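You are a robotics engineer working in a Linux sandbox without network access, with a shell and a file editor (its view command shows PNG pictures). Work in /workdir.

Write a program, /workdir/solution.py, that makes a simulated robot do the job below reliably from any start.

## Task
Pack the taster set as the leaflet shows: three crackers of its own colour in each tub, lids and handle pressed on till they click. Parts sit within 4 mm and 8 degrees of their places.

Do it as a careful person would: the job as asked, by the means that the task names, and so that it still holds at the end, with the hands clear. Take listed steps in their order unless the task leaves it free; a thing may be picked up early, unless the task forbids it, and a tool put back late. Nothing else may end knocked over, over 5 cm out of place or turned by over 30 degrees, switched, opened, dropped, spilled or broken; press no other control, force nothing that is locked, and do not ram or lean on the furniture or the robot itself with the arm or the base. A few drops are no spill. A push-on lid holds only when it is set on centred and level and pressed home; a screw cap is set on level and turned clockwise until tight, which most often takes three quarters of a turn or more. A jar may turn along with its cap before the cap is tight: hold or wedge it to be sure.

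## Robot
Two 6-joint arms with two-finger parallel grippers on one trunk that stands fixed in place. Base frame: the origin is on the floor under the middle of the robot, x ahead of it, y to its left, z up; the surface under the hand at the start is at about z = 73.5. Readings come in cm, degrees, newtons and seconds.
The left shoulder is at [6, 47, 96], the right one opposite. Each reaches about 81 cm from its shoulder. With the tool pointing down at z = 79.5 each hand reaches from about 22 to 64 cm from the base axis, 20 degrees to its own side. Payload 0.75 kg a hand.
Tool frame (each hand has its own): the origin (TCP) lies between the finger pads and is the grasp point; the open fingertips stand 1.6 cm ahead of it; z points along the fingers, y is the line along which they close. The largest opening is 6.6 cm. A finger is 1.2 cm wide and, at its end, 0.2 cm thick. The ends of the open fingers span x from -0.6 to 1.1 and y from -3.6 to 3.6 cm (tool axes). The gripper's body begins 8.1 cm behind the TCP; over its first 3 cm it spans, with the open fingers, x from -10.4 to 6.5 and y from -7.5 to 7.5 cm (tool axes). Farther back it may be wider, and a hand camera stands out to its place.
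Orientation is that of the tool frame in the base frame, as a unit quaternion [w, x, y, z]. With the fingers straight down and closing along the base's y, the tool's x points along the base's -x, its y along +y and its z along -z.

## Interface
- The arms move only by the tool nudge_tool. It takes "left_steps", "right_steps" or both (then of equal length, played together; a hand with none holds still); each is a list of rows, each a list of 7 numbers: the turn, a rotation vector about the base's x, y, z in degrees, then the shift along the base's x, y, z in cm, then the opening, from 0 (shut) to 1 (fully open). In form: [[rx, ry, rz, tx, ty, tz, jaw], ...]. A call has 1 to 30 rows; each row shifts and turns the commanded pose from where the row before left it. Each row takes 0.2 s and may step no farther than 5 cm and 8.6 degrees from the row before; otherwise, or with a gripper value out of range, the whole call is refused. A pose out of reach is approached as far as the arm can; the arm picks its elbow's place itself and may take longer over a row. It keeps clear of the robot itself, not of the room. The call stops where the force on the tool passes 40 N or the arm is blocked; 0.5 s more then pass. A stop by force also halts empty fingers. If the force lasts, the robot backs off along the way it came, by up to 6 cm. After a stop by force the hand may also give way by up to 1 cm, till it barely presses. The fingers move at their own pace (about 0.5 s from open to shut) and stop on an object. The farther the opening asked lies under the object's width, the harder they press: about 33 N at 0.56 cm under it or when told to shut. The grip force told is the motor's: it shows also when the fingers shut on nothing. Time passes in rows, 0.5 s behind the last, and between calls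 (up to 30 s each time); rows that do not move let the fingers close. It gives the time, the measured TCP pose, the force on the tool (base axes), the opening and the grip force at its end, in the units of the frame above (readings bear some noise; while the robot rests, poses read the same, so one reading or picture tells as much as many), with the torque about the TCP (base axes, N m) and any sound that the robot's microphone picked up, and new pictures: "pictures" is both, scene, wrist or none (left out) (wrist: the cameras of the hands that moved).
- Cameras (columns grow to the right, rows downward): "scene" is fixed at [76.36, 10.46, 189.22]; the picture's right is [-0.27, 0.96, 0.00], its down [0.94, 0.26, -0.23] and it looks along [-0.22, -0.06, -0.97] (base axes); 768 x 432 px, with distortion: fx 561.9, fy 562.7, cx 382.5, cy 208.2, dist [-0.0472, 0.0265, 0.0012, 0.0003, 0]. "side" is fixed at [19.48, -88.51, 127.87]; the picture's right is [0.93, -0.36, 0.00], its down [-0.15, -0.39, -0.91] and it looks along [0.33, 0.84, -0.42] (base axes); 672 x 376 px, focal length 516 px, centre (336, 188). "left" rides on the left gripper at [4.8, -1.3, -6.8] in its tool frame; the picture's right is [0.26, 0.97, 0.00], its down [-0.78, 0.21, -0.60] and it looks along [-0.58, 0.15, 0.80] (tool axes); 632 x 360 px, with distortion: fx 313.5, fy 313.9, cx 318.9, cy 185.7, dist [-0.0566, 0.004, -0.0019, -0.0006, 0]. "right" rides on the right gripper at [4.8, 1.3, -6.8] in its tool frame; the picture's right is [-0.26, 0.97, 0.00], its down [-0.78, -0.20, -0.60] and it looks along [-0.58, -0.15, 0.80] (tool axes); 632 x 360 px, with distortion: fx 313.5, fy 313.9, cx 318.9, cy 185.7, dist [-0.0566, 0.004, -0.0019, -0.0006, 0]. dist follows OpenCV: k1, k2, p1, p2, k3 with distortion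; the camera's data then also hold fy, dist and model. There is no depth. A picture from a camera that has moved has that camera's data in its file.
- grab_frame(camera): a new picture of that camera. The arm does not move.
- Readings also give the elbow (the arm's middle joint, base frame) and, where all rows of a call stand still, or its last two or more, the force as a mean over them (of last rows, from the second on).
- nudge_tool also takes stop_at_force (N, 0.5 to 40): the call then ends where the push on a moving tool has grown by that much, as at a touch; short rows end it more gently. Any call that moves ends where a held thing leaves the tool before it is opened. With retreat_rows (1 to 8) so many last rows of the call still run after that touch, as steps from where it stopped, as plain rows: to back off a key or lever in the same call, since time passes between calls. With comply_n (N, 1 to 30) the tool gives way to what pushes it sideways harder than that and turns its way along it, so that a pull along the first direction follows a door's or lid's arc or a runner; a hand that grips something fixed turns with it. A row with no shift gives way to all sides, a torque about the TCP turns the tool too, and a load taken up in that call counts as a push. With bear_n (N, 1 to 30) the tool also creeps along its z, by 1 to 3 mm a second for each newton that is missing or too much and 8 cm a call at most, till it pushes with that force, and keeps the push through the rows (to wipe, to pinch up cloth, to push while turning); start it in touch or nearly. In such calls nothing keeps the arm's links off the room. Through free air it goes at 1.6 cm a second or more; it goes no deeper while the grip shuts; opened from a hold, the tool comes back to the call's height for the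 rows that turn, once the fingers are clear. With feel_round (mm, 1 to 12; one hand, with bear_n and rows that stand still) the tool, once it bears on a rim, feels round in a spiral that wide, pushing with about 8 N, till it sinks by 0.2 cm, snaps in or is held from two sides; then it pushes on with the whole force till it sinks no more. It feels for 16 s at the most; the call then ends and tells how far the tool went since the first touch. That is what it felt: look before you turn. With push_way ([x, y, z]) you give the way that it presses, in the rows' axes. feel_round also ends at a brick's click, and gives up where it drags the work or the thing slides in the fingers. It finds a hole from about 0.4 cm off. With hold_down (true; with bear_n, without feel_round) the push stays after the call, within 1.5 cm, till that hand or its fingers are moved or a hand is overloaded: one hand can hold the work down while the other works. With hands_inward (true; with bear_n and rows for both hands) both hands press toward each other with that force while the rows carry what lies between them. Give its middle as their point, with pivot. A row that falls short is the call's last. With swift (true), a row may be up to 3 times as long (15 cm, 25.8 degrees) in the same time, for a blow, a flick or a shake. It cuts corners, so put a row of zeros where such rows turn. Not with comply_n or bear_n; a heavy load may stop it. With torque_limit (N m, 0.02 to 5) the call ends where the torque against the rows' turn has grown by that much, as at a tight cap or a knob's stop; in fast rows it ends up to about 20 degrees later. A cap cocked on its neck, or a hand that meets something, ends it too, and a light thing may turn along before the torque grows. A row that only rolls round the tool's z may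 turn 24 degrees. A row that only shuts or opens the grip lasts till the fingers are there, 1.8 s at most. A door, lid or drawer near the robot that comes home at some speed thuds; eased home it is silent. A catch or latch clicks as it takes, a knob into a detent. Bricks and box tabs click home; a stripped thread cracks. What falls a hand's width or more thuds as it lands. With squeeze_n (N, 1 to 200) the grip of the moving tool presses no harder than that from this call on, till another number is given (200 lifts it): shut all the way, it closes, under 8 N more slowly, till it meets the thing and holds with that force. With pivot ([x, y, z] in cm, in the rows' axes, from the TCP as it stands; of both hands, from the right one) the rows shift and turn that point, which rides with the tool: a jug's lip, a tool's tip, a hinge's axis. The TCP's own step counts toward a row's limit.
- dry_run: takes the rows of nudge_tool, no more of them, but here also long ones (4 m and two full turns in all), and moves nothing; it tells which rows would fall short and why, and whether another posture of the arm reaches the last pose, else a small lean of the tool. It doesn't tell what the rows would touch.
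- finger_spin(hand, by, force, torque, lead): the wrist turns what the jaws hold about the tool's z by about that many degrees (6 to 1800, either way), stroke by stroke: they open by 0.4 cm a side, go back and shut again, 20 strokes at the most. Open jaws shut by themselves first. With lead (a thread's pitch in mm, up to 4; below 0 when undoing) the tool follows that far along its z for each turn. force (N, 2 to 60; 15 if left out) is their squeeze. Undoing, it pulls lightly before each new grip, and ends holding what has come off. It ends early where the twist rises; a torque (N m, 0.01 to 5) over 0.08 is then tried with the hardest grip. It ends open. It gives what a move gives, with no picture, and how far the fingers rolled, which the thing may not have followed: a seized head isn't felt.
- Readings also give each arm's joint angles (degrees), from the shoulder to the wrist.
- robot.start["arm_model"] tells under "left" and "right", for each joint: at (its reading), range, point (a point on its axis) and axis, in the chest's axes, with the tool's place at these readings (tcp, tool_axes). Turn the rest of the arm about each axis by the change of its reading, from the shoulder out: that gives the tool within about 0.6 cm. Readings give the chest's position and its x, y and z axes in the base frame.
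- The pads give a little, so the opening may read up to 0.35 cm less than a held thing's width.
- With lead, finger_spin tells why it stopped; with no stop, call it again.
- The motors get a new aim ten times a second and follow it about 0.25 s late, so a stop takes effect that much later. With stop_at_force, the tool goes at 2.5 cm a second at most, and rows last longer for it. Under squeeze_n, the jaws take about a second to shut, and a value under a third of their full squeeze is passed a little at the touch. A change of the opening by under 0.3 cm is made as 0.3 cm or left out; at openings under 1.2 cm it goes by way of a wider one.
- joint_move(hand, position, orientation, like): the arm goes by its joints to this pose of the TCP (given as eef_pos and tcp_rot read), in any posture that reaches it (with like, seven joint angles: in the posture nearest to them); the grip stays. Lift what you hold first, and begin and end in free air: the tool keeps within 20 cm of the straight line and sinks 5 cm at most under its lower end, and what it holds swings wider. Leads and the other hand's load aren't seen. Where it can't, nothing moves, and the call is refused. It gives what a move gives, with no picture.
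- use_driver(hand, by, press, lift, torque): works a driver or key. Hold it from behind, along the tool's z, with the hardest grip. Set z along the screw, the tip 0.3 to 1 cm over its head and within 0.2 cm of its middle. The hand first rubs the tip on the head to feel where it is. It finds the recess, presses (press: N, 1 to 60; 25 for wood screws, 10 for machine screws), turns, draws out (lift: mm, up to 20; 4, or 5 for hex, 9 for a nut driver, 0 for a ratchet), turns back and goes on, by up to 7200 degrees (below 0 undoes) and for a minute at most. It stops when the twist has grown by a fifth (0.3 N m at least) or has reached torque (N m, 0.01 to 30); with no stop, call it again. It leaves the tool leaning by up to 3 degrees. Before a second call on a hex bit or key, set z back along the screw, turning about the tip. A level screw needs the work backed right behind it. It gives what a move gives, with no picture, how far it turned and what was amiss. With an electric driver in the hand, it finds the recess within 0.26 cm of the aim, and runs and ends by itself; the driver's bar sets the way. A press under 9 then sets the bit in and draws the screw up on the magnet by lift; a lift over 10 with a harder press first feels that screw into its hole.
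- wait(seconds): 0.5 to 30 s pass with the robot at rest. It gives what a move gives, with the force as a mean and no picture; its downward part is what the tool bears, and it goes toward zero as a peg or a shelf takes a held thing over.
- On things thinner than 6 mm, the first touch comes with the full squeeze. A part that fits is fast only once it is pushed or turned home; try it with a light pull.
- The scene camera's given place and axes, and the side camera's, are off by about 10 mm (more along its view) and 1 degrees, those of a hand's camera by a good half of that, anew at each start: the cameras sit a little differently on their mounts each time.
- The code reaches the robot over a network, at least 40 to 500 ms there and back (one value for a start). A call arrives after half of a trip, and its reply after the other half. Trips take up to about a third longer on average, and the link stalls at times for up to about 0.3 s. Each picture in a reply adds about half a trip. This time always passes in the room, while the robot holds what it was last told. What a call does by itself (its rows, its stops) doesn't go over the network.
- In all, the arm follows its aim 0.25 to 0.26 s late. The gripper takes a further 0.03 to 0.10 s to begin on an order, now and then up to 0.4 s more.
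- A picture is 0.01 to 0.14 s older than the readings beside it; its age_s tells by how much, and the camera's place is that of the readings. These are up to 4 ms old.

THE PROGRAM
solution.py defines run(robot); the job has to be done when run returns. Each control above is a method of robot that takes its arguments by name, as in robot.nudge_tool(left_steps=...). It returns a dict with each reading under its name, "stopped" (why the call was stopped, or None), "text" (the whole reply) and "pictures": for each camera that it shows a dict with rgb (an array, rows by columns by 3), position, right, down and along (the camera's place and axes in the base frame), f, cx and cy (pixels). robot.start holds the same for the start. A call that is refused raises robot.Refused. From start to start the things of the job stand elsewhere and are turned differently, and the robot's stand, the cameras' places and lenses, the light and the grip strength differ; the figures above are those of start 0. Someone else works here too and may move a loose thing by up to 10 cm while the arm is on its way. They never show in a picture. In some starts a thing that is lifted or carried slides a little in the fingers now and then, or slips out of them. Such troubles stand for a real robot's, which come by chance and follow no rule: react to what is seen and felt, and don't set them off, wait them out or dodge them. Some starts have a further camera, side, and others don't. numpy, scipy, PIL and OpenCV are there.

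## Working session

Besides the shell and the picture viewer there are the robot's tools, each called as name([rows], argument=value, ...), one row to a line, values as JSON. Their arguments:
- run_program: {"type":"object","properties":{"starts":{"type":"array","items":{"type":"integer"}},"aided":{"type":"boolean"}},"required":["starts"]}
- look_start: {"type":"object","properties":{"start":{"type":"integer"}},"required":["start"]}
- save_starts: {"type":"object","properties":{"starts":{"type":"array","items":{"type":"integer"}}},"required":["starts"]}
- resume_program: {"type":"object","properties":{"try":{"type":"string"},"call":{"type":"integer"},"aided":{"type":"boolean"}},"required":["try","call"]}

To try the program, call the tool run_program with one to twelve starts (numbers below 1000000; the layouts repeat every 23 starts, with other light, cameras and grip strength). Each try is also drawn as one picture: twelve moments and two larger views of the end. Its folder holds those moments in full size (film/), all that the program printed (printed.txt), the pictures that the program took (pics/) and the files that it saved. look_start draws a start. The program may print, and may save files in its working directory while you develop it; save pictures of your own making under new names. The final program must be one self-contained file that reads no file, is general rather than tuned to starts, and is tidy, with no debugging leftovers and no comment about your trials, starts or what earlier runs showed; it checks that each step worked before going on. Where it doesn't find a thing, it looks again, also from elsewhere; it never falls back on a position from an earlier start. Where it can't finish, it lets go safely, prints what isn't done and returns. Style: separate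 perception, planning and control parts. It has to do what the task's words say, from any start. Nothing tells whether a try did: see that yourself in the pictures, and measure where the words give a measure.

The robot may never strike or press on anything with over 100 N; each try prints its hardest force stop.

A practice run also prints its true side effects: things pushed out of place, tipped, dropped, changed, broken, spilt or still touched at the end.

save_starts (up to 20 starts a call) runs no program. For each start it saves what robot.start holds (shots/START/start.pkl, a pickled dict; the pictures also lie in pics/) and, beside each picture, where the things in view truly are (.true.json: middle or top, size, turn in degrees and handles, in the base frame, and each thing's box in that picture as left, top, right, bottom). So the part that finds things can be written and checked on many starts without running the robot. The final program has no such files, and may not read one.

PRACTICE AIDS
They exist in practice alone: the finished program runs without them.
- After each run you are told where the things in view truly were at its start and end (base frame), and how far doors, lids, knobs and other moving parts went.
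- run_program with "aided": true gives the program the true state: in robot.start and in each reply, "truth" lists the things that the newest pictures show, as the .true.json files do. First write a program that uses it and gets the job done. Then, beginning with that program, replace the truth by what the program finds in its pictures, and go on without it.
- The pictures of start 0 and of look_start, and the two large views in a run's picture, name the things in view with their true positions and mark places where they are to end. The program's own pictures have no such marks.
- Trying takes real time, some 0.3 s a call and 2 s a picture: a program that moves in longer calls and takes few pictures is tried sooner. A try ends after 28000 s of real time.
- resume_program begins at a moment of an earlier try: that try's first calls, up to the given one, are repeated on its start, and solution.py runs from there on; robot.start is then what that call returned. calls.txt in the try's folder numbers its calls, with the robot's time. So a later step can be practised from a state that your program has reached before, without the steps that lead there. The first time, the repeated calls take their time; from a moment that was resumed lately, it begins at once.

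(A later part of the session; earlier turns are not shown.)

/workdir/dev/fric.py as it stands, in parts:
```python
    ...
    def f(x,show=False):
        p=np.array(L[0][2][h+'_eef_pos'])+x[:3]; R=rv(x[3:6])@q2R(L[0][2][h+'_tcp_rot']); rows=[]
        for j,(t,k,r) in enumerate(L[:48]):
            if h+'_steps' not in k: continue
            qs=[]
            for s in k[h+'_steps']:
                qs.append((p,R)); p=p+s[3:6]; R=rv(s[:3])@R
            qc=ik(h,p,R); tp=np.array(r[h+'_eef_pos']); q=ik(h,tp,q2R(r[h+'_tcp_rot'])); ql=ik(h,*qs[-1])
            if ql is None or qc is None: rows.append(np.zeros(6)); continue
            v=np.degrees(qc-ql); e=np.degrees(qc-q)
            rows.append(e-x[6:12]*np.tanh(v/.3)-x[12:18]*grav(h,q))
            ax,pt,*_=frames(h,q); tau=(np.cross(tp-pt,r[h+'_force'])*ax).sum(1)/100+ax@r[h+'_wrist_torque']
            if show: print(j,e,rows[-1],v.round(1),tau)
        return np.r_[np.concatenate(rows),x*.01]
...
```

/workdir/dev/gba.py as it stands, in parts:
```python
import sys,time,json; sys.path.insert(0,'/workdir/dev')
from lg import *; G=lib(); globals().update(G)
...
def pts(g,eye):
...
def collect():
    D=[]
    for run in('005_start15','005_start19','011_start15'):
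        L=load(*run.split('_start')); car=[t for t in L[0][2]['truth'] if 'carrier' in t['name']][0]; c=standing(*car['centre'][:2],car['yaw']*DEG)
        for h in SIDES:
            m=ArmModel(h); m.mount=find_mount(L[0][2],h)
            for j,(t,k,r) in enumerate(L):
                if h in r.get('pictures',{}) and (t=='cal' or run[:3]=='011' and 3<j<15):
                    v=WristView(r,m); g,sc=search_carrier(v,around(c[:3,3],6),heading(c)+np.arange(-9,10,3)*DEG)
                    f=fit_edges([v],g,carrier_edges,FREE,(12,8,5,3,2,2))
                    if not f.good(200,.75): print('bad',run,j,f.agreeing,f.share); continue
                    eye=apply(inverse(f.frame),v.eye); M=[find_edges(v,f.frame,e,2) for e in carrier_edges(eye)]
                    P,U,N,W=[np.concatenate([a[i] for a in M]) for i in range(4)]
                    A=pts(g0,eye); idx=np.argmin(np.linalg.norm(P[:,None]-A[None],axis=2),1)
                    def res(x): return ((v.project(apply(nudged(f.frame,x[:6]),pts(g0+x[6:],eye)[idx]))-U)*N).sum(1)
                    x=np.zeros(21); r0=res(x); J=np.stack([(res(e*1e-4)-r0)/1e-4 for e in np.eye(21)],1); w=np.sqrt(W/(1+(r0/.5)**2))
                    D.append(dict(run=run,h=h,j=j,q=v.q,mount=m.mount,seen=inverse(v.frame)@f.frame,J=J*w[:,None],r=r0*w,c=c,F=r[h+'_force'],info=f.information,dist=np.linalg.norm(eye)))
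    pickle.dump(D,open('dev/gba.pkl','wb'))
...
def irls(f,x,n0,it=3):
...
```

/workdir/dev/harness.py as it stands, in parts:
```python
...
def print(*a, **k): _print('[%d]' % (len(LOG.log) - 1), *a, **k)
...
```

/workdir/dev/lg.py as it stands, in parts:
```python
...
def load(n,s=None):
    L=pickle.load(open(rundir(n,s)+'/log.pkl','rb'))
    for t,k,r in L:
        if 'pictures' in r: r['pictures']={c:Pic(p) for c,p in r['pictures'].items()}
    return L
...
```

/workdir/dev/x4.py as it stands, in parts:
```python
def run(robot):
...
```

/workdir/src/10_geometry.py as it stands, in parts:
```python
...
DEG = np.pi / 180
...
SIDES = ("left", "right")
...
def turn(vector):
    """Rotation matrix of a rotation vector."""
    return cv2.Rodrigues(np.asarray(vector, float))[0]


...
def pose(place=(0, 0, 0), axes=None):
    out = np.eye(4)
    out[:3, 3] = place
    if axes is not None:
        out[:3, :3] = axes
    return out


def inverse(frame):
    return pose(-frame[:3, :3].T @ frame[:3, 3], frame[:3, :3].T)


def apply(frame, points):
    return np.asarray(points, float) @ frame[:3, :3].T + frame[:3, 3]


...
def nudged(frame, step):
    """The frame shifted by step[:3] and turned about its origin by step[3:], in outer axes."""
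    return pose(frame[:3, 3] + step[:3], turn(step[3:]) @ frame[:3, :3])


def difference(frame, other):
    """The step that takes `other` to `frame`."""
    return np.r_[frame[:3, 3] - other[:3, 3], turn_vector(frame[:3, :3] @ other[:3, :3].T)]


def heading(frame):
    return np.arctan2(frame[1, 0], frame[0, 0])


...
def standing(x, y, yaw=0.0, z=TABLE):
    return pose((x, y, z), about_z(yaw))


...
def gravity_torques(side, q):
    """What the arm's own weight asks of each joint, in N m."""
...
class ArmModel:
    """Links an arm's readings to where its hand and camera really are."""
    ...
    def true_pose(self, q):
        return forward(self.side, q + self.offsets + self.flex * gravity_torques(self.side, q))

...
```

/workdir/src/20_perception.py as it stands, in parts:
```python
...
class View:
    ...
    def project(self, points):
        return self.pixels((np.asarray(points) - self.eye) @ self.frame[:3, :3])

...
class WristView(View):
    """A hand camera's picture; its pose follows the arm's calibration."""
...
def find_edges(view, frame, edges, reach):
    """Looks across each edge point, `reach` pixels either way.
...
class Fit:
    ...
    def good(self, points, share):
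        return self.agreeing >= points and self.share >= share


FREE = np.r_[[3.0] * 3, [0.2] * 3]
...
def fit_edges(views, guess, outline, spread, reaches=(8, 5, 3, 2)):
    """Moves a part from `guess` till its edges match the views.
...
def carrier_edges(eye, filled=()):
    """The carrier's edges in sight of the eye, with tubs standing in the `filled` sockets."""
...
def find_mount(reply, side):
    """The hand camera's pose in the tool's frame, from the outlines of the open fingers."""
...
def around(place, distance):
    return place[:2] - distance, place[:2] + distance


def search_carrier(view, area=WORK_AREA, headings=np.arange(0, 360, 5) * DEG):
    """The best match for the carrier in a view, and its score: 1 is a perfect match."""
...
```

```bash
cd /workdir; cat > dev/gba2.py <<'E'
import sys; sys.path.insert(0,'/workdir/dev')
from gba import *
import copy
def collect2():
    D=[]
    for run in('005_start15','005_start19','011_start15'):
        L=load(*run.split('_start')); car=[t for t in L[0][2]['truth'] if 'carrier' in t['name']][0]; c=standing(*car['centre'][:2],car['yaw']*DEG)
        for h in SIDES:
            m=ArmModel(h); m.mount=find_mount(L[0][2],h)
            for j,(t,k,r) in enumerate(L):
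                if h in r.get('pictures',{}) and (t=='cal' or run[:3]=='011' and 3<j<15):
                    v=WristView(r,m); g,sc=search_carrier(v,around(c[:3,3],6),heading(c)+np.arange(-9,10,3)*DEG)
                    f=fit_edges([v],g,carrier_edges,FREE,(12,8,5,3,2,2))
                    if not f.good(200,.75): continue
                    eye=apply(inverse(f.frame),v.eye); M=[find_edges(v,f.frame,e,2) for e in carrier_edges(eye)]
                    P,U,N,W=[np.concatenate([a[i] for a in M]) for i in range(4)]
                    A=pts(g0,eye); idx=np.argmin(np.linalg.norm(P[:,None]-A[None],axis=2),1)
                    def res(x):
                        w=copy.copy(v); w.focal=v.focal*(1+x[21]/100)*[1,1+x[22]/100]; w.centre=v.centre+x[23:25]; w.lens=v.lens+np.r_[x[25],x[26],x[27],x[28],0]/100
                        return ((w.project(apply(nudged(f.frame,x[:6]),pts(g0+x[6:21],eye)[idx]))-U)*N).sum(1)
                    x=np.zeros(29); r0=res(x); J=np.stack([(res(e*1e-4)-r0)/1e-4 for e in np.eye(29)],1); w=np.sqrt(W/(1+(r0/.5)**2))
                    D.append(dict(run=run,h=h,j=j,q=v.q,mount=m.mount,seen=inverse(v.frame)@f.frame,J=J*w[:,None],r=r0*w,c=c,F=r[h+'_force'],M=r[h+'_wrist_torque'],uv=U.mean(0)))
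    pickle.dump(D,open('dev/gba2.pkl','wb'))
if not os.path.exists('dev/gba2.pkl'): collect2()
D=pickle.load(open('dev/gba2.pkl','rb'))
keys=sorted({(d['run'][4:],d['h']) for d in D}); runs=sorted({d['run'][4:] for d in D})
for d in D:
    wob=np.r_[[.03]*3,[.08*DEG]*3]; J=np.c_[d['J'][:,:6],d['J'],d['r']]/.7
    J=np.vstack([J,np.c_[np.diag(1/wob),np.zeros((6,30))]]); d['R']=np.linalg.qr(J,mode='r')[6:35,6:]
for name,si,sm,sl,sz in(('mount',1e-4,1,1e-4,1e-4),('intr',1,1e-4,1e-4,1e-4),('intr+mount',1,1,1e-4,1e-4),('intr+z',1,1e-4,1e-4,1),('intr+mount+lash',1,1,1,1e-4)):
    def f(x,show=False):
        g=x[:15]; mm=x[15:21]; fl=x[21:27]; pc=x[27:33].reshape(-1,3); la=x[33:39]; A=x[40:].reshape(-1,26); o=[];e=[]
        for d in D:
            a=A[keys.index((d['run'][4:],d['h']))]; m=ArmModel(d['h']); gt=gravity_torques(d['h'],d['q']); m.offsets=(a[:6]+la*np.tanh(gt/.03))*DEG; m.flex=(fl+a[6:12])*DEG
            p=pc[runs.index(d['run'][4:])]; c=nudged(d['c'],np.r_[p[:2],x[39],0,0,p[2]*DEG]); s=1 if d['h']=='left' else -1
            cor=pose(mm[:3]*[1,s,1]+a[20:23],turn((mm[3:]*[s,1,s]+a[23:26])*DEG))
            dd=difference(c,m.true_pose(d['q'])@cor@d['mount']@d['seen']); o.append(d['R']@np.r_[dd,g,a[12:20],1]); e.append(dd)
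        if show: return np.array(o),np.array(e),A,pc
        sgs=np.full(15,.1); sgs[13]=sgs[14]=1e-3
        return np.r_[np.concatenate(o),g/sgs,mm/np.r_[.2,.03,.2,.3,.2,.2]/sm,fl/[1e-3,.3,.3,1,1,1e-3],(pc/[.03,.03,.3]).ravel(),la/.3/sl,x[39]/sz,(A/np.r_[2,2,2,3,3,3,1e-3,.04,.08,.3,.3,1e-3,np.array([1,.3,3,3,1,.5,.1,.1])*si,[.03]*3,[.1+.3*(si>.1)]*3]).ravel()]
    x=irls(f,np.zeros(40+26*len(keys)),29*len(D)); o,e,A,pc=f(x,1)
    print(name,'cost',np.sum(np.log1p((f(x)/2)**2)*4).round(),'rms',o[:,:6].std(0),'mean',o[:,:6].mean(0),'rest',o[:,6:].std()); print('  ',dict(zip(names,(g0+x[:15]).round(3).tolist())),'\n   mount',x[15:21],'flex',x[21:27],'lash',x[33:39],'z',x[39]); print(A[:,:6],A[:,12:],pc.ravel(),sep='\n')
E
time python dev/gba2.py
```

```text
93
mount cost 1495.0 rms [1.55 1.76 1.16 1.31 1.62 1.39] mean [ 0.08  0.12 -0.02  0.16  0.26  0.18] rest 0.6316496297803743
   {'L': 13.146, 'W': 4.145, 'T': 0.336, 'ro': 2.878, 'ri': 2.411, 'h': 2.024, 'disc': 2.001, 'bx': 11.344, 'bo': 0.891, 'bi': 0.487, 'bh': 2.264, 'px': 2.004, 'py': 3.164, 'pitch': 7.2, 'zb': 0.0} 
   mount [ 0.19 -0.01  0.35  0.13 -0.39 -0.01] flex [ 0.   -0.03  0.04  0.44  0.15 -0.  ] lash [ 0.  0. -0. -0.  0. -0.] z 4.5425534150554794e-07
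[[-1.32  0.99 -0.79  3.92  0.64 -0.4 ]
 [ 0.84  0.59 -0.03 -2.15 -0.15  2.45]
 [-0.8  -0.2   0.56  1.55 -2.17 -1.15]
 [-0.04  0.25 -0.06  0.24 -0.04 -1.87]]
[[ 0.   -0.    0.   -0.   -0.   -0.   -0.   -0.   -0.03 -0.02  0.03 -0.02  0.    0.  ]
 [-0.    0.   -0.    0.    0.    0.   -0.   -0.    0.01 -0.    0.02  0.06  0.01  0.  ]
 [-0.   -0.    0.   -0.   -0.   -0.   -0.   -0.    0.04 -0.01 -0.05 -0.11  0.   -0.  ]
 [-0.   -0.   -0.    0.    0.    0.   -0.    0.   -0.02 -0.02  0.01 -0.21 -0.11 -0.  ]]
[-0.03  0.04  0.55  0.06  0.02 -0.59]
intr cost 1526.0 rms [1.49 1.63 1.31 1.32 1.64 1.35] mean [ 0.12  0.13 -0.06  0.05  0.03  0.21] rest 0.6243701491222273
   {'L': 13.153, 'W': 4.146, 'T': 0.342, 'ro': 2.878, 'ri': 2.411, 'h': 2.047, 'disc': 2.0, 'bx': 11.344, 'bo': 0.891, 'bi': 0.487, 'bh': 2.293, 'px': 2.006, 'py': 3.164, 'pitch': 7.2, 'zb': 0.0} 
   mount [ 0.  0.  0.  0. -0. -0.] flex [ 0.   -0.02  0.05  0.37  0.23 -0.  ] lash [ 0.  0. -0.  0.  0. -0.] z 1.7938294655140693e-06
[[-1.3   1.12 -0.84  3.93  0.64 -0.43]
 [ 0.82  0.76 -0.14 -2.16 -0.15  2.52]
 [-0.78  0.3   0.09  1.54 -2.18 -1.2 ]
 [-0.06  0.36 -0.19  0.24 -0.1  -1.84]]
[[ 0.32 -0.69  0.69  1.8  -0.47  0.03 -0.17 -0.03  0.06 -0.01  0.07 -0.02 -0.41 -0.01]
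 [ 0.   -0.5  -0.81  3.09 -0.53  0.18 -0.07 -0.02  0.07 -0.03  0.06  0.12 -0.71  0.04]
 [-0.34 -0.6   0.66  1.07 -0.44  0.08 -0.14 -0.05  0.07  0.01  0.01 -0.12 -0.41 -0.02]
 [ 0.28 -0.83 -0.48  2.76 -0.42 -0.05 -0.19  0.05  0.03 -0.06  0.03 -0.32 -0.73 -0.03]]
[-0.03  0.03  0.52  0.07  0.02 -0.54]
intr+mount cost 1427.0 rms [1.49 1.7  1.17 1.24 1.62 1.35] mean [ 0.09  0.14 -0.01  0.08  0.25  0.21] rest 0.6099405681046544
   {'L': 13.153, 'W': 4.147, 'T': 0.335, 'ro': 2.878, 'ri': 2.411, 'h': 2.025, 'disc': 2.0, 'bx': 11.344, 'bo': 0.891, 'bi': 0.487, 'bh': 2.272, 'px': 2.005, 'py': 3.164, 'pitch': 7.201, 'zb': 0.0} 
   mount [ 0.17  0.01  0.4   0.05 -0.07 -0.01] flex [ 0.   -0.02  0.03  0.44  0.19 -0.  ] lash [ 0.  0. -0. -0.  0. -0.] z 4.5538406268732564e-07
[[-1.33  0.93 -0.7   3.93  0.62 -0.48]
 [ 0.85  0.61 -0.04 -2.15 -0.15  2.5 ]
 [-0.81 -0.02  0.38  1.55 -2.17 -1.23]
 [-0.04  0.13  0.04  0.24 -0.03 -1.79]]
[[ 0.04 -0.19  0.81 -1.79 -0.45  0.05 -0.18 -0.01 -0.   -0.03  0.02  0.05  0.08  0.01]
 [-0.29 -0.01 -1.   -0.46 -0.52  0.16 -0.1  -0.04  0.01 -0.02  0.01  0.12 -0.19  0.05]
 [-0.6  -0.12  0.83 -2.43 -0.43  0.11 -0.16 -0.02  0.01 -0.01 -0.02 -0.09  0.11 -0.02]
 [-0.07 -0.33 -0.95 -0.28 -0.55  0.02 -0.19  0.02 -0.02 -0.04 -0.   -0.26 -0.27 -0.01]]
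[-0.03  0.03  0.54  0.06  0.02 -0.56]
intr+z cost 1441.0 rms [1.46 1.63 1.21 1.28 1.63 1.32] mean [ 0.11 -0.01  0.01  0.13  0.3   0.2 ] rest 0.6145062668068867
   {'L': 13.155, 'W': 4.148, 'T': 0.334, 'ro': 2.878, 'ri': 2.411, 'h': 2.031, 'disc': 2.0, 'bx': 11.343, 'bo': 0.891, 'bi': 0.487, 'bh': 2.278, 'px': 2.006, 'py': 3.165, 'pitch': 7.2, 'zb': -0.0} 
   mount [ 0.  0.  0.  0. -0. -0.] flex [ 0.    0.    0.02  0.01 -0.05 -0.  ] lash [ 0. -0. -0. -0.  0. -0.] z 0.5982160093624935
[[-1.32  0.44 -0.64  3.95  0.85 -0.37]
 [ 0.85  0.17 -0.07 -2.15  0.08  2.51]
 [-0.81 -0.44  0.34  1.55 -1.95 -1.18]
 [-0.03 -0.28 -0.02  0.23  0.21 -1.77]]
[[ 0.04 -0.46 -0.05 -0.21 -0.6   0.1  -0.19 -0.06  0.05 -0.01  0.02  0.21 -0.01 -0.01]
 [-0.3  -0.24 -0.54  1.13 -0.67  0.2  -0.09 -0.    0.05 -0.02  0.01  0.05 -0.27  0.04]
 [-0.68 -0.38  0.2  -1.19 -0.55  0.14 -0.16 -0.06  0.06  0.01 -0.02  0.02  0.09 -0.02]
 [-0.09 -0.6  -0.48  0.95 -0.61  0.04 -0.18  0.06  0.02 -0.05 -0.   -0.36 -0.29 -0.03]]
[-0.03  0.03  0.51  0.05  0.02 -0.58]
intr+mount+lash cost 1406.0 rms [1.49 1.63 1.16 1.2  1.64 1.3 ] mean [ 0.1   0.14 -0.    0.06  0.27  0.18] rest 0.6091250357740047
   {'L': 13.153, 'W': 4.147, 'T': 0.335, 'ro': 2.878, 'ri': 2.411, 'h': 2.024, 'disc': 2.0, 'bx': 11.344, 'bo': 0.891, 'bi': 0.487, 'bh': 2.271, 'px': 2.005, 'py': 3.164, 'pitch': 7.201, 'zb': 0.0} 
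   mount [ 0.18  0.01  0.39  0.05 -0.08 -0.01] flex [ 0.   -0.03  0.02  0.48  0.1   0.  ] lash [ 0.    0.04 -0.   -0.    0.12 -0.15] z 3.836706338702376e-07
[[-1.32  0.94 -0.59  3.91  0.55 -0.47]
 [ 0.86  0.63 -0.1  -2.15 -0.28  2.52]
 [-0.8  -0.04  0.49  1.54 -2.21 -1.22]
 [-0.03  0.11  0.05  0.24 -0.14 -1.79]]
[[ 0.06 -0.15  0.74 -1.83 -0.45  0.06 -0.18 -0.01 -0.   -0.03  0.02  0.04  0.04  0.01]
 [-0.3   0.03 -1.02 -0.66 -0.51  0.16 -0.1  -0.04  0.   -0.01  0.01  0.12 -0.18  0.05]
 [-0.56 -0.09  0.77 -2.28 -0.43  0.12 -0.16 -0.03  0.02 -0.01 -0.02 -0.1   0.07 -0.01]
 [-0.04 -0.31 -0.89 -0.27 -0.54  0.02 -0.19  0.02 -0.02 -0.04 -0.   -0.27 -0.27 -0.01]]
[-0.04  0.04  0.54  0.05  0.02 -0.56]
real	0m56.824s
user	0m58.612s
sys	0m0.358s
```

```bash
cd /workdir; ls -la . src dev runs; wc -l src/*.py dev/*.py; cat src/10_geometry.py
```

```text
.:
total 80
drwxr-xr-x 10 agent agent  4096 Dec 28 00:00 .
drwxr-xr-x 22 root  root   4096 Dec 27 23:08 ..
drwxr-xr-x  2 agent agent  4096 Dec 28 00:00 __pycache__
drwxr-xr-x  2 agent agent  4096 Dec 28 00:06 dev
drwxr-xr-x  2 agent agent  4096 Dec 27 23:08 pics
drwxr-xr-x 12 agent agent  4096 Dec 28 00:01 runs
drwxr-xr-x 25 agent agent  4096 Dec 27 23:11 shots
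-rw-r--r--  1 agent agent 37378 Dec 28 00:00 solution.py
drwxr-xr-x  2 agent agent  4096 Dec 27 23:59 src
drwxr-xr-x  3 agent agent  4096 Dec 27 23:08 start0
drwxr-xr-x  2 agent agent  4096 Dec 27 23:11 v

dev:
total 13648
drwxr-xr-x  2 agent agent    4096 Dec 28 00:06 .
drwxr-xr-x 10 agent agent    4096 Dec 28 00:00 ..
-rw-r--r--  1 agent agent    1871 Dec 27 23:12 base.py
-rw-r--r--  1 agent agent     383 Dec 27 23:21 car.json
-rw-r--r--  1 agent agent    2011 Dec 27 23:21 carba.py
-rw-r--r--  1 agent agent    5059 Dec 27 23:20 carfit.py
-rw-r--r--  1 agent agent    1516 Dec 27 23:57 col.py
-rw-r--r--  1 agent agent    1478 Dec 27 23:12 e1.py
-rw-r--r--  1 agent agent    1981 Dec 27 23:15 e2.py
-rw-r--r--  1 agent agent    1601 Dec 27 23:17 e3.py
-rw-r--r--  1 agent agent    1080 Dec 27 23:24 e4.py
-rw-r--r--  1 agent agent     841 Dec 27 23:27 e5.py
-rw-r--r--  1 agent agent    2438 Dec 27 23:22 errfit.py
-rw-r--r--  1 agent agent    2465 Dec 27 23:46 fing.pkl
-rw-r--r--  1 agent agent    4028 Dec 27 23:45 fing.py
-rw-r--r--  1 agent agent    1473 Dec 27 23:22 fric.py
-rw-r--r--  1 agent agent 5678614 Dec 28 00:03 gba.pkl
-rw-r--r--  1 agent agent    4736 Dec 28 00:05 gba.py
-rw-r--r--  1 agent agent 7693803 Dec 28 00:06 gba2.pkl
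-rw-r--r--  1 agent agent    3649 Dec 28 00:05 gba2.py
-rw-r--r--  1 agent agent    1911 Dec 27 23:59 harness.py
-rw-r--r--  1 agent agent    1535 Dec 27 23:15 kin.py
-rw-r--r--  1 agent agent    1225 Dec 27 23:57 lg.py
-rwxr-xr-x  1 agent agent     127 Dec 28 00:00 mk.sh
-rw-r--r--  1 agent agent     868 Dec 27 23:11 mont.py
-rw-r--r--  1 agent agent  457275 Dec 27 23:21 poses.pkl
-rw-r--r--  1 agent agent     652 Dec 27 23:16 show.py
-rw-r--r--  1 agent agent     534 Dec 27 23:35 t1.py
-rw-r--r--  1 agent agent    1197 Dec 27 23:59 t2.py
-rw-r--r--  1 agent agent    2759 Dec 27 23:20 vis.py
-rw-r--r--  1 agent agent    3137 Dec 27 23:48 x1.py
-rw-r--r--  1 agent agent    3635 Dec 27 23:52 x2.py
-rw-r--r--  1 agent agent    3454 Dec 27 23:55 x3.py
-rw-r--r--  1 agent agent    1009 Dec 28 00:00 x4.py
-rw-r--r--  1 agent agent    1963 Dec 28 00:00 xbase.py

runs:
total 48
drwxr-xr-x 12 agent agent 4096 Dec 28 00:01 .
drwxr-xr-x 10 agent agent 4096 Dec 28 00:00 ..
drwxr-xr-x  4 agent agent 4096 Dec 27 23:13 003_start0
drwxr-xr-x  4 agent agent 4096 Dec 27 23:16 004_start20
drwxr-xr-x  4 agent agent 4096 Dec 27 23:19 005_start15
drwxr-xr-x  4 agent agent 4096 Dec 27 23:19 005_start19
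drwxr-xr-x  4 agent agent 4096 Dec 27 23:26 006_start15
drwxr-xr-x  4 agent agent 4096 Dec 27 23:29 007_start15
drwxr-xr-x  4 agent agent 4096 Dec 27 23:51 008_start15
drwxr-xr-x  4 agent agent 4096 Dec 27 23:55 009_start15
drwxr-xr-x  4 agent agent 4096 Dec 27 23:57 010_start15
drwxr-xr-x  4 agent agent 4096 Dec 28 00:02 011_start15

src:
total 48
drwxr-xr-x  2 agent agent  4096 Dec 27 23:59 .
drwxr-xr-x 10 agent agent  4096 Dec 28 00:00 ..
-rw-r--r--  1 agent agent  6762 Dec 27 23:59 10_geometry.py
-rw-r--r--  1 agent agent 19575 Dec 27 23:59 20_perception.py
-rw-r--r--  1 agent agent  1393 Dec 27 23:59 30_planning.py
-rw-r--r--  1 agent agent  4765 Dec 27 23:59 40_control.py
  202 src/10_geometry.py
  417 src/20_perception.py
   35 src/30_planning.py
  113 src/40_control.py
   33 dev/base.py
   38 dev/carba.py
   85 dev/carfit.py
   24 dev/col.py
   27 dev/e1.py
   44 dev/e2.py
   34 dev/e3.py
   28 dev/e4.py
   16 dev/e5.py
   39 dev/errfit.py
   67 dev/fing.py
   24 dev/fric.py
   66 dev/gba.py
   42 dev/gba2.py
   46 dev/harness.py
   34 dev/kin.py
   27 dev/lg.py
   16 dev/mont.py
   14 dev/show.py
   15 dev/t1.py
   21 dev/t2.py
   50 dev/vis.py
   56 dev/x1.py
   63 dev/x2.py
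   58 dev/x3.py
   18 dev/x4.py
   31 dev/xbase.py
 1783 total
"""Packs the taster set: tubs into the carrier, crackers into the tubs, then lids and handle.

Lengths are in cm and angles in radians unless a name says otherwise.  Poses are 4 x 4 matrices.
The file has five parts: geometry, perception, planning, control and the job itself.
"""
import itertools

import cv2
import numpy as np
from scipy.optimize import least_squares
from scipy.spatial.transform import Rotation

# ======================================================================================
# Geometry: poses, the arms' kinematics and the sizes of the parts
# ======================================================================================

DEG = np.pi / 180
TABLE = 73.5
UP = np.array([0.0, 0.0, 1.0])
SIDES = ("left", "right")


def unit(v):
    v = np.asarray(v, float)
    return v / (np.linalg.norm(v, axis=-1, keepdims=True) + 1e-12)


def wrap(angle):
    return (angle + np.pi) % (2 * np.pi) - np.pi


def turn(vector):
    """Rotation matrix of a rotation vector."""
    return cv2.Rodrigues(np.asarray(vector, float))[0]


def turn_vector(matrix):
    return Rotation.from_matrix(matrix[:3, :3]).as_rotvec()


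def about_y(angle):
    c, s = np.cos(angle), np.sin(angle)
    return np.array([[c, 0, s], [0, 1, 0], [-s, 0, c]])


def about_z(angle):
    c, s = np.cos(angle), np.sin(angle)
    return np.array([[c, -s, 0], [s, c, 0], [0, 0, 1]])


def pose(place=(0, 0, 0), axes=None):
    out = np.eye(4)
    out[:3, 3] = place
    if axes is not None:
        out[:3, :3] = axes
    return out


def inverse(frame):
    return pose(-frame[:3, :3].T @ frame[:3, 3], frame[:3, :3].T)


def apply(frame, points):
    return np.asarray(points, float) @ frame[:3, :3].T + frame[:3, 3]


def shifted(frame, shift):
    return pose(frame[:3, 3] + shift, frame[:3, :3])


def raised(frame, height):
    return shifted(frame, UP * height)


def nudged(frame, step):
    """The frame shifted by step[:3] and turned about its origin by step[3:], in outer axes."""
    return pose(frame[:3, 3] + step[:3], turn(step[3:]) @ frame[:3, :3])


def difference(frame, other):
    """The step that takes `other` to `frame`."""
    return np.r_[frame[:3, 3] - other[:3, 3], turn_vector(frame[:3, :3] @ other[:3, :3].T)]


def heading(frame):
    return np.arctan2(frame[1, 0], frame[0, 0])


def tilt(frame):
    return np.arccos(np.clip(frame[2, 2], -1, 1))


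def standing(x, y, yaw=0.0, z=TABLE):
    return pose((x, y, z), about_z(yaw))


def gap(a, b):
    """Distance between two frames as seen from above."""
    return np.linalg.norm(a[:2, 3] - b[:2, 3])


SHOULDER = {"left": np.array([6.0, 47.0, 96.0]), "right": np.array([6.0, -47.0, 96.0])}
UPPER_ARM = np.array([5.955, 0.0, 30.0])
FOREARM = 30.0
WRIST_TO_TCP = 19.96
TOOL_DOWN = np.diag([-1.0, 1.0, -1.0])


def links(side, q):
    """Joint axes, a point on each, and the tool's pose, for six joint angles."""
    upper = about_z(q[0]) @ about_y(q[1])
    fore = upper @ about_y(q[2])
    rolled = fore @ about_z(q[3])
    hand = rolled @ about_y(q[4]) @ about_z(q[5])
    elbow = SHOULDER[side] + upper @ UPPER_ARM
    wrist = elbow + fore[:, 2] * FOREARM
    axes = np.array([UP, upper[:, 1], upper[:, 1], fore[:, 2], rolled[:, 1], hand[:, 2]])
    points = np.array([SHOULDER[side], SHOULDER[side], elbow, wrist, wrist, wrist])
    return axes, points, pose(wrist + hand[:, 2] * WRIST_TO_TCP, hand)


def forward(side, q):
    return links(side, q)[2]


def wrist_reach(side, tool):
    return np.linalg.norm(tool[:3, 3] - tool[:3, 2] * WRIST_TO_TCP - SHOULDER[side])


def joints_for(side, tool):
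    """Joint angles (elbow up) for a tool pose; a pose too far away gives the stretched arm."""
    wrist = tool[:3, 3] - tool[:3, 2] * WRIST_TO_TCP - SHOULDER[side]
    upper, crook = np.linalg.norm(UPPER_ARM), np.arctan2(UPPER_ARM[0], UPPER_ARM[2])
    bend = np.arccos(np.clip((wrist @ wrist - upper ** 2 - FOREARM ** 2) / (2 * upper * FOREARM), -1, 1))
    waist = np.arctan2(wrist[1], wrist[0])
    shoulder = (np.arctan2(np.hypot(*wrist[:2]), wrist[2]) - crook
                - np.arctan2(FOREARM * np.sin(bend), upper + FOREARM * np.cos(bend)))
    m = (about_z(waist) @ about_y(shoulder + bend + crook)).T @ tool[:3, :3]
    return np.array([waist, shoulder, bend + crook, np.arctan2(m[1, 2], m[0, 2]),
                     np.arccos(np.clip(m[2, 2], -1, 1)), np.arctan2(m[2, 1], -m[2, 0])])


def gravity_torques(side, q):
    """What the arm's own weight asks of each joint, in N m."""
    axes, points, tool = links(side, q)
    shoulder, elbow, wrist = points[1:4]
    masses = ((0.79, 0.3 * shoulder + 0.7 * elbow, 2), (0.32, 0.65 * elbow + 0.35 * wrist, 3),
              (0.41, 0.15 * elbow + 0.85 * wrist, 4), (0.11, wrist + tool[:3, 2] * 4.7, 5),
              (0.75, wrist + tool[:3, :3] @ [-1.5, 0, 10], 6))
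    torques = np.zeros(6)
    for mass, centre, count in masses:
        lever = centre - points[:count]
        torques[:count] += 0.0981 * mass * (lever[:, 0] * axes[:count, 1] - lever[:, 1] * axes[:count, 0])
    return torques


class ArmModel:
    """Links an arm's readings to where its hand and camera really are."""

    FLEX = np.array([0, -0.03, 0.25, 0.5, 0.3, 0]) * DEG

    def __init__(self, side):
        self.side = side
        self.offsets = np.zeros(6)
        self.flex = self.FLEX.copy()
        self.mount = np.eye(4)

    def true_pose(self, q):
        return forward(self.side, q + self.offsets + self.flex * gravity_torques(self.side, q))

    def readings_for(self, tool):
        q = joints_for(self.side, tool) - self.offsets
        return q - self.flex * gravity_torques(self.side, q)


def read_joints(reply, side):
    """Joint angles from the tool's read pose, which is finer than the joint readings."""
    w, x, y, z = reply[side + "_tcp_rot"]
    return joints_for(side, pose(reply[side + "_eef_pos"], Rotation.from_quat([x, y, z, w]).as_matrix()))


COLOURS = ("green", "orange", "red")

# The carrier's frame lies on the table under its middle; x runs from the green socket to the red.
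PLATE = (13.13, 4.155, 0.33)
SOCKET_X = {"green": -7.2, "orange": 0.0, "red": 7.2}
RING_OUTER, RING_INNER, RING_TOP = 2.887, 2.417, 2.01
DISC_RADIUS = 2.0
BOSS_X, BOSS_OUTER, BOSS_INNER, BOSS_TOP = 11.345, 0.89, 0.486, 2.246

# Tubs, lids and crackers have their frames in the middle of their undersides.
TUB_HEIGHT, TUB_RADIUS = 7.2, 2.55
LID_HEIGHT, LID_RADIUS = 1.2, 2.9
CRACKER_HEIGHT, CRACKER_RADIUS = 1.6, 1.5
TRAY_FLOOR = TABLE + 0.4

# A finger in tool axes: its end, and how its edges run per cm toward the wrist.
TIP_Z, TIP_FRONT, TIP_BACK, TIP_THICKNESS = 1.6, 0.659, -0.322, 0.228
PAD_X = (TIP_FRONT + TIP_BACK) / 2
OUTER_EDGE = np.array([0.204, 0.427, -1.0])
INNER_EDGE = np.array([-0.362, 0.1, -1.0])
FULL_OPENING = 6.6
```

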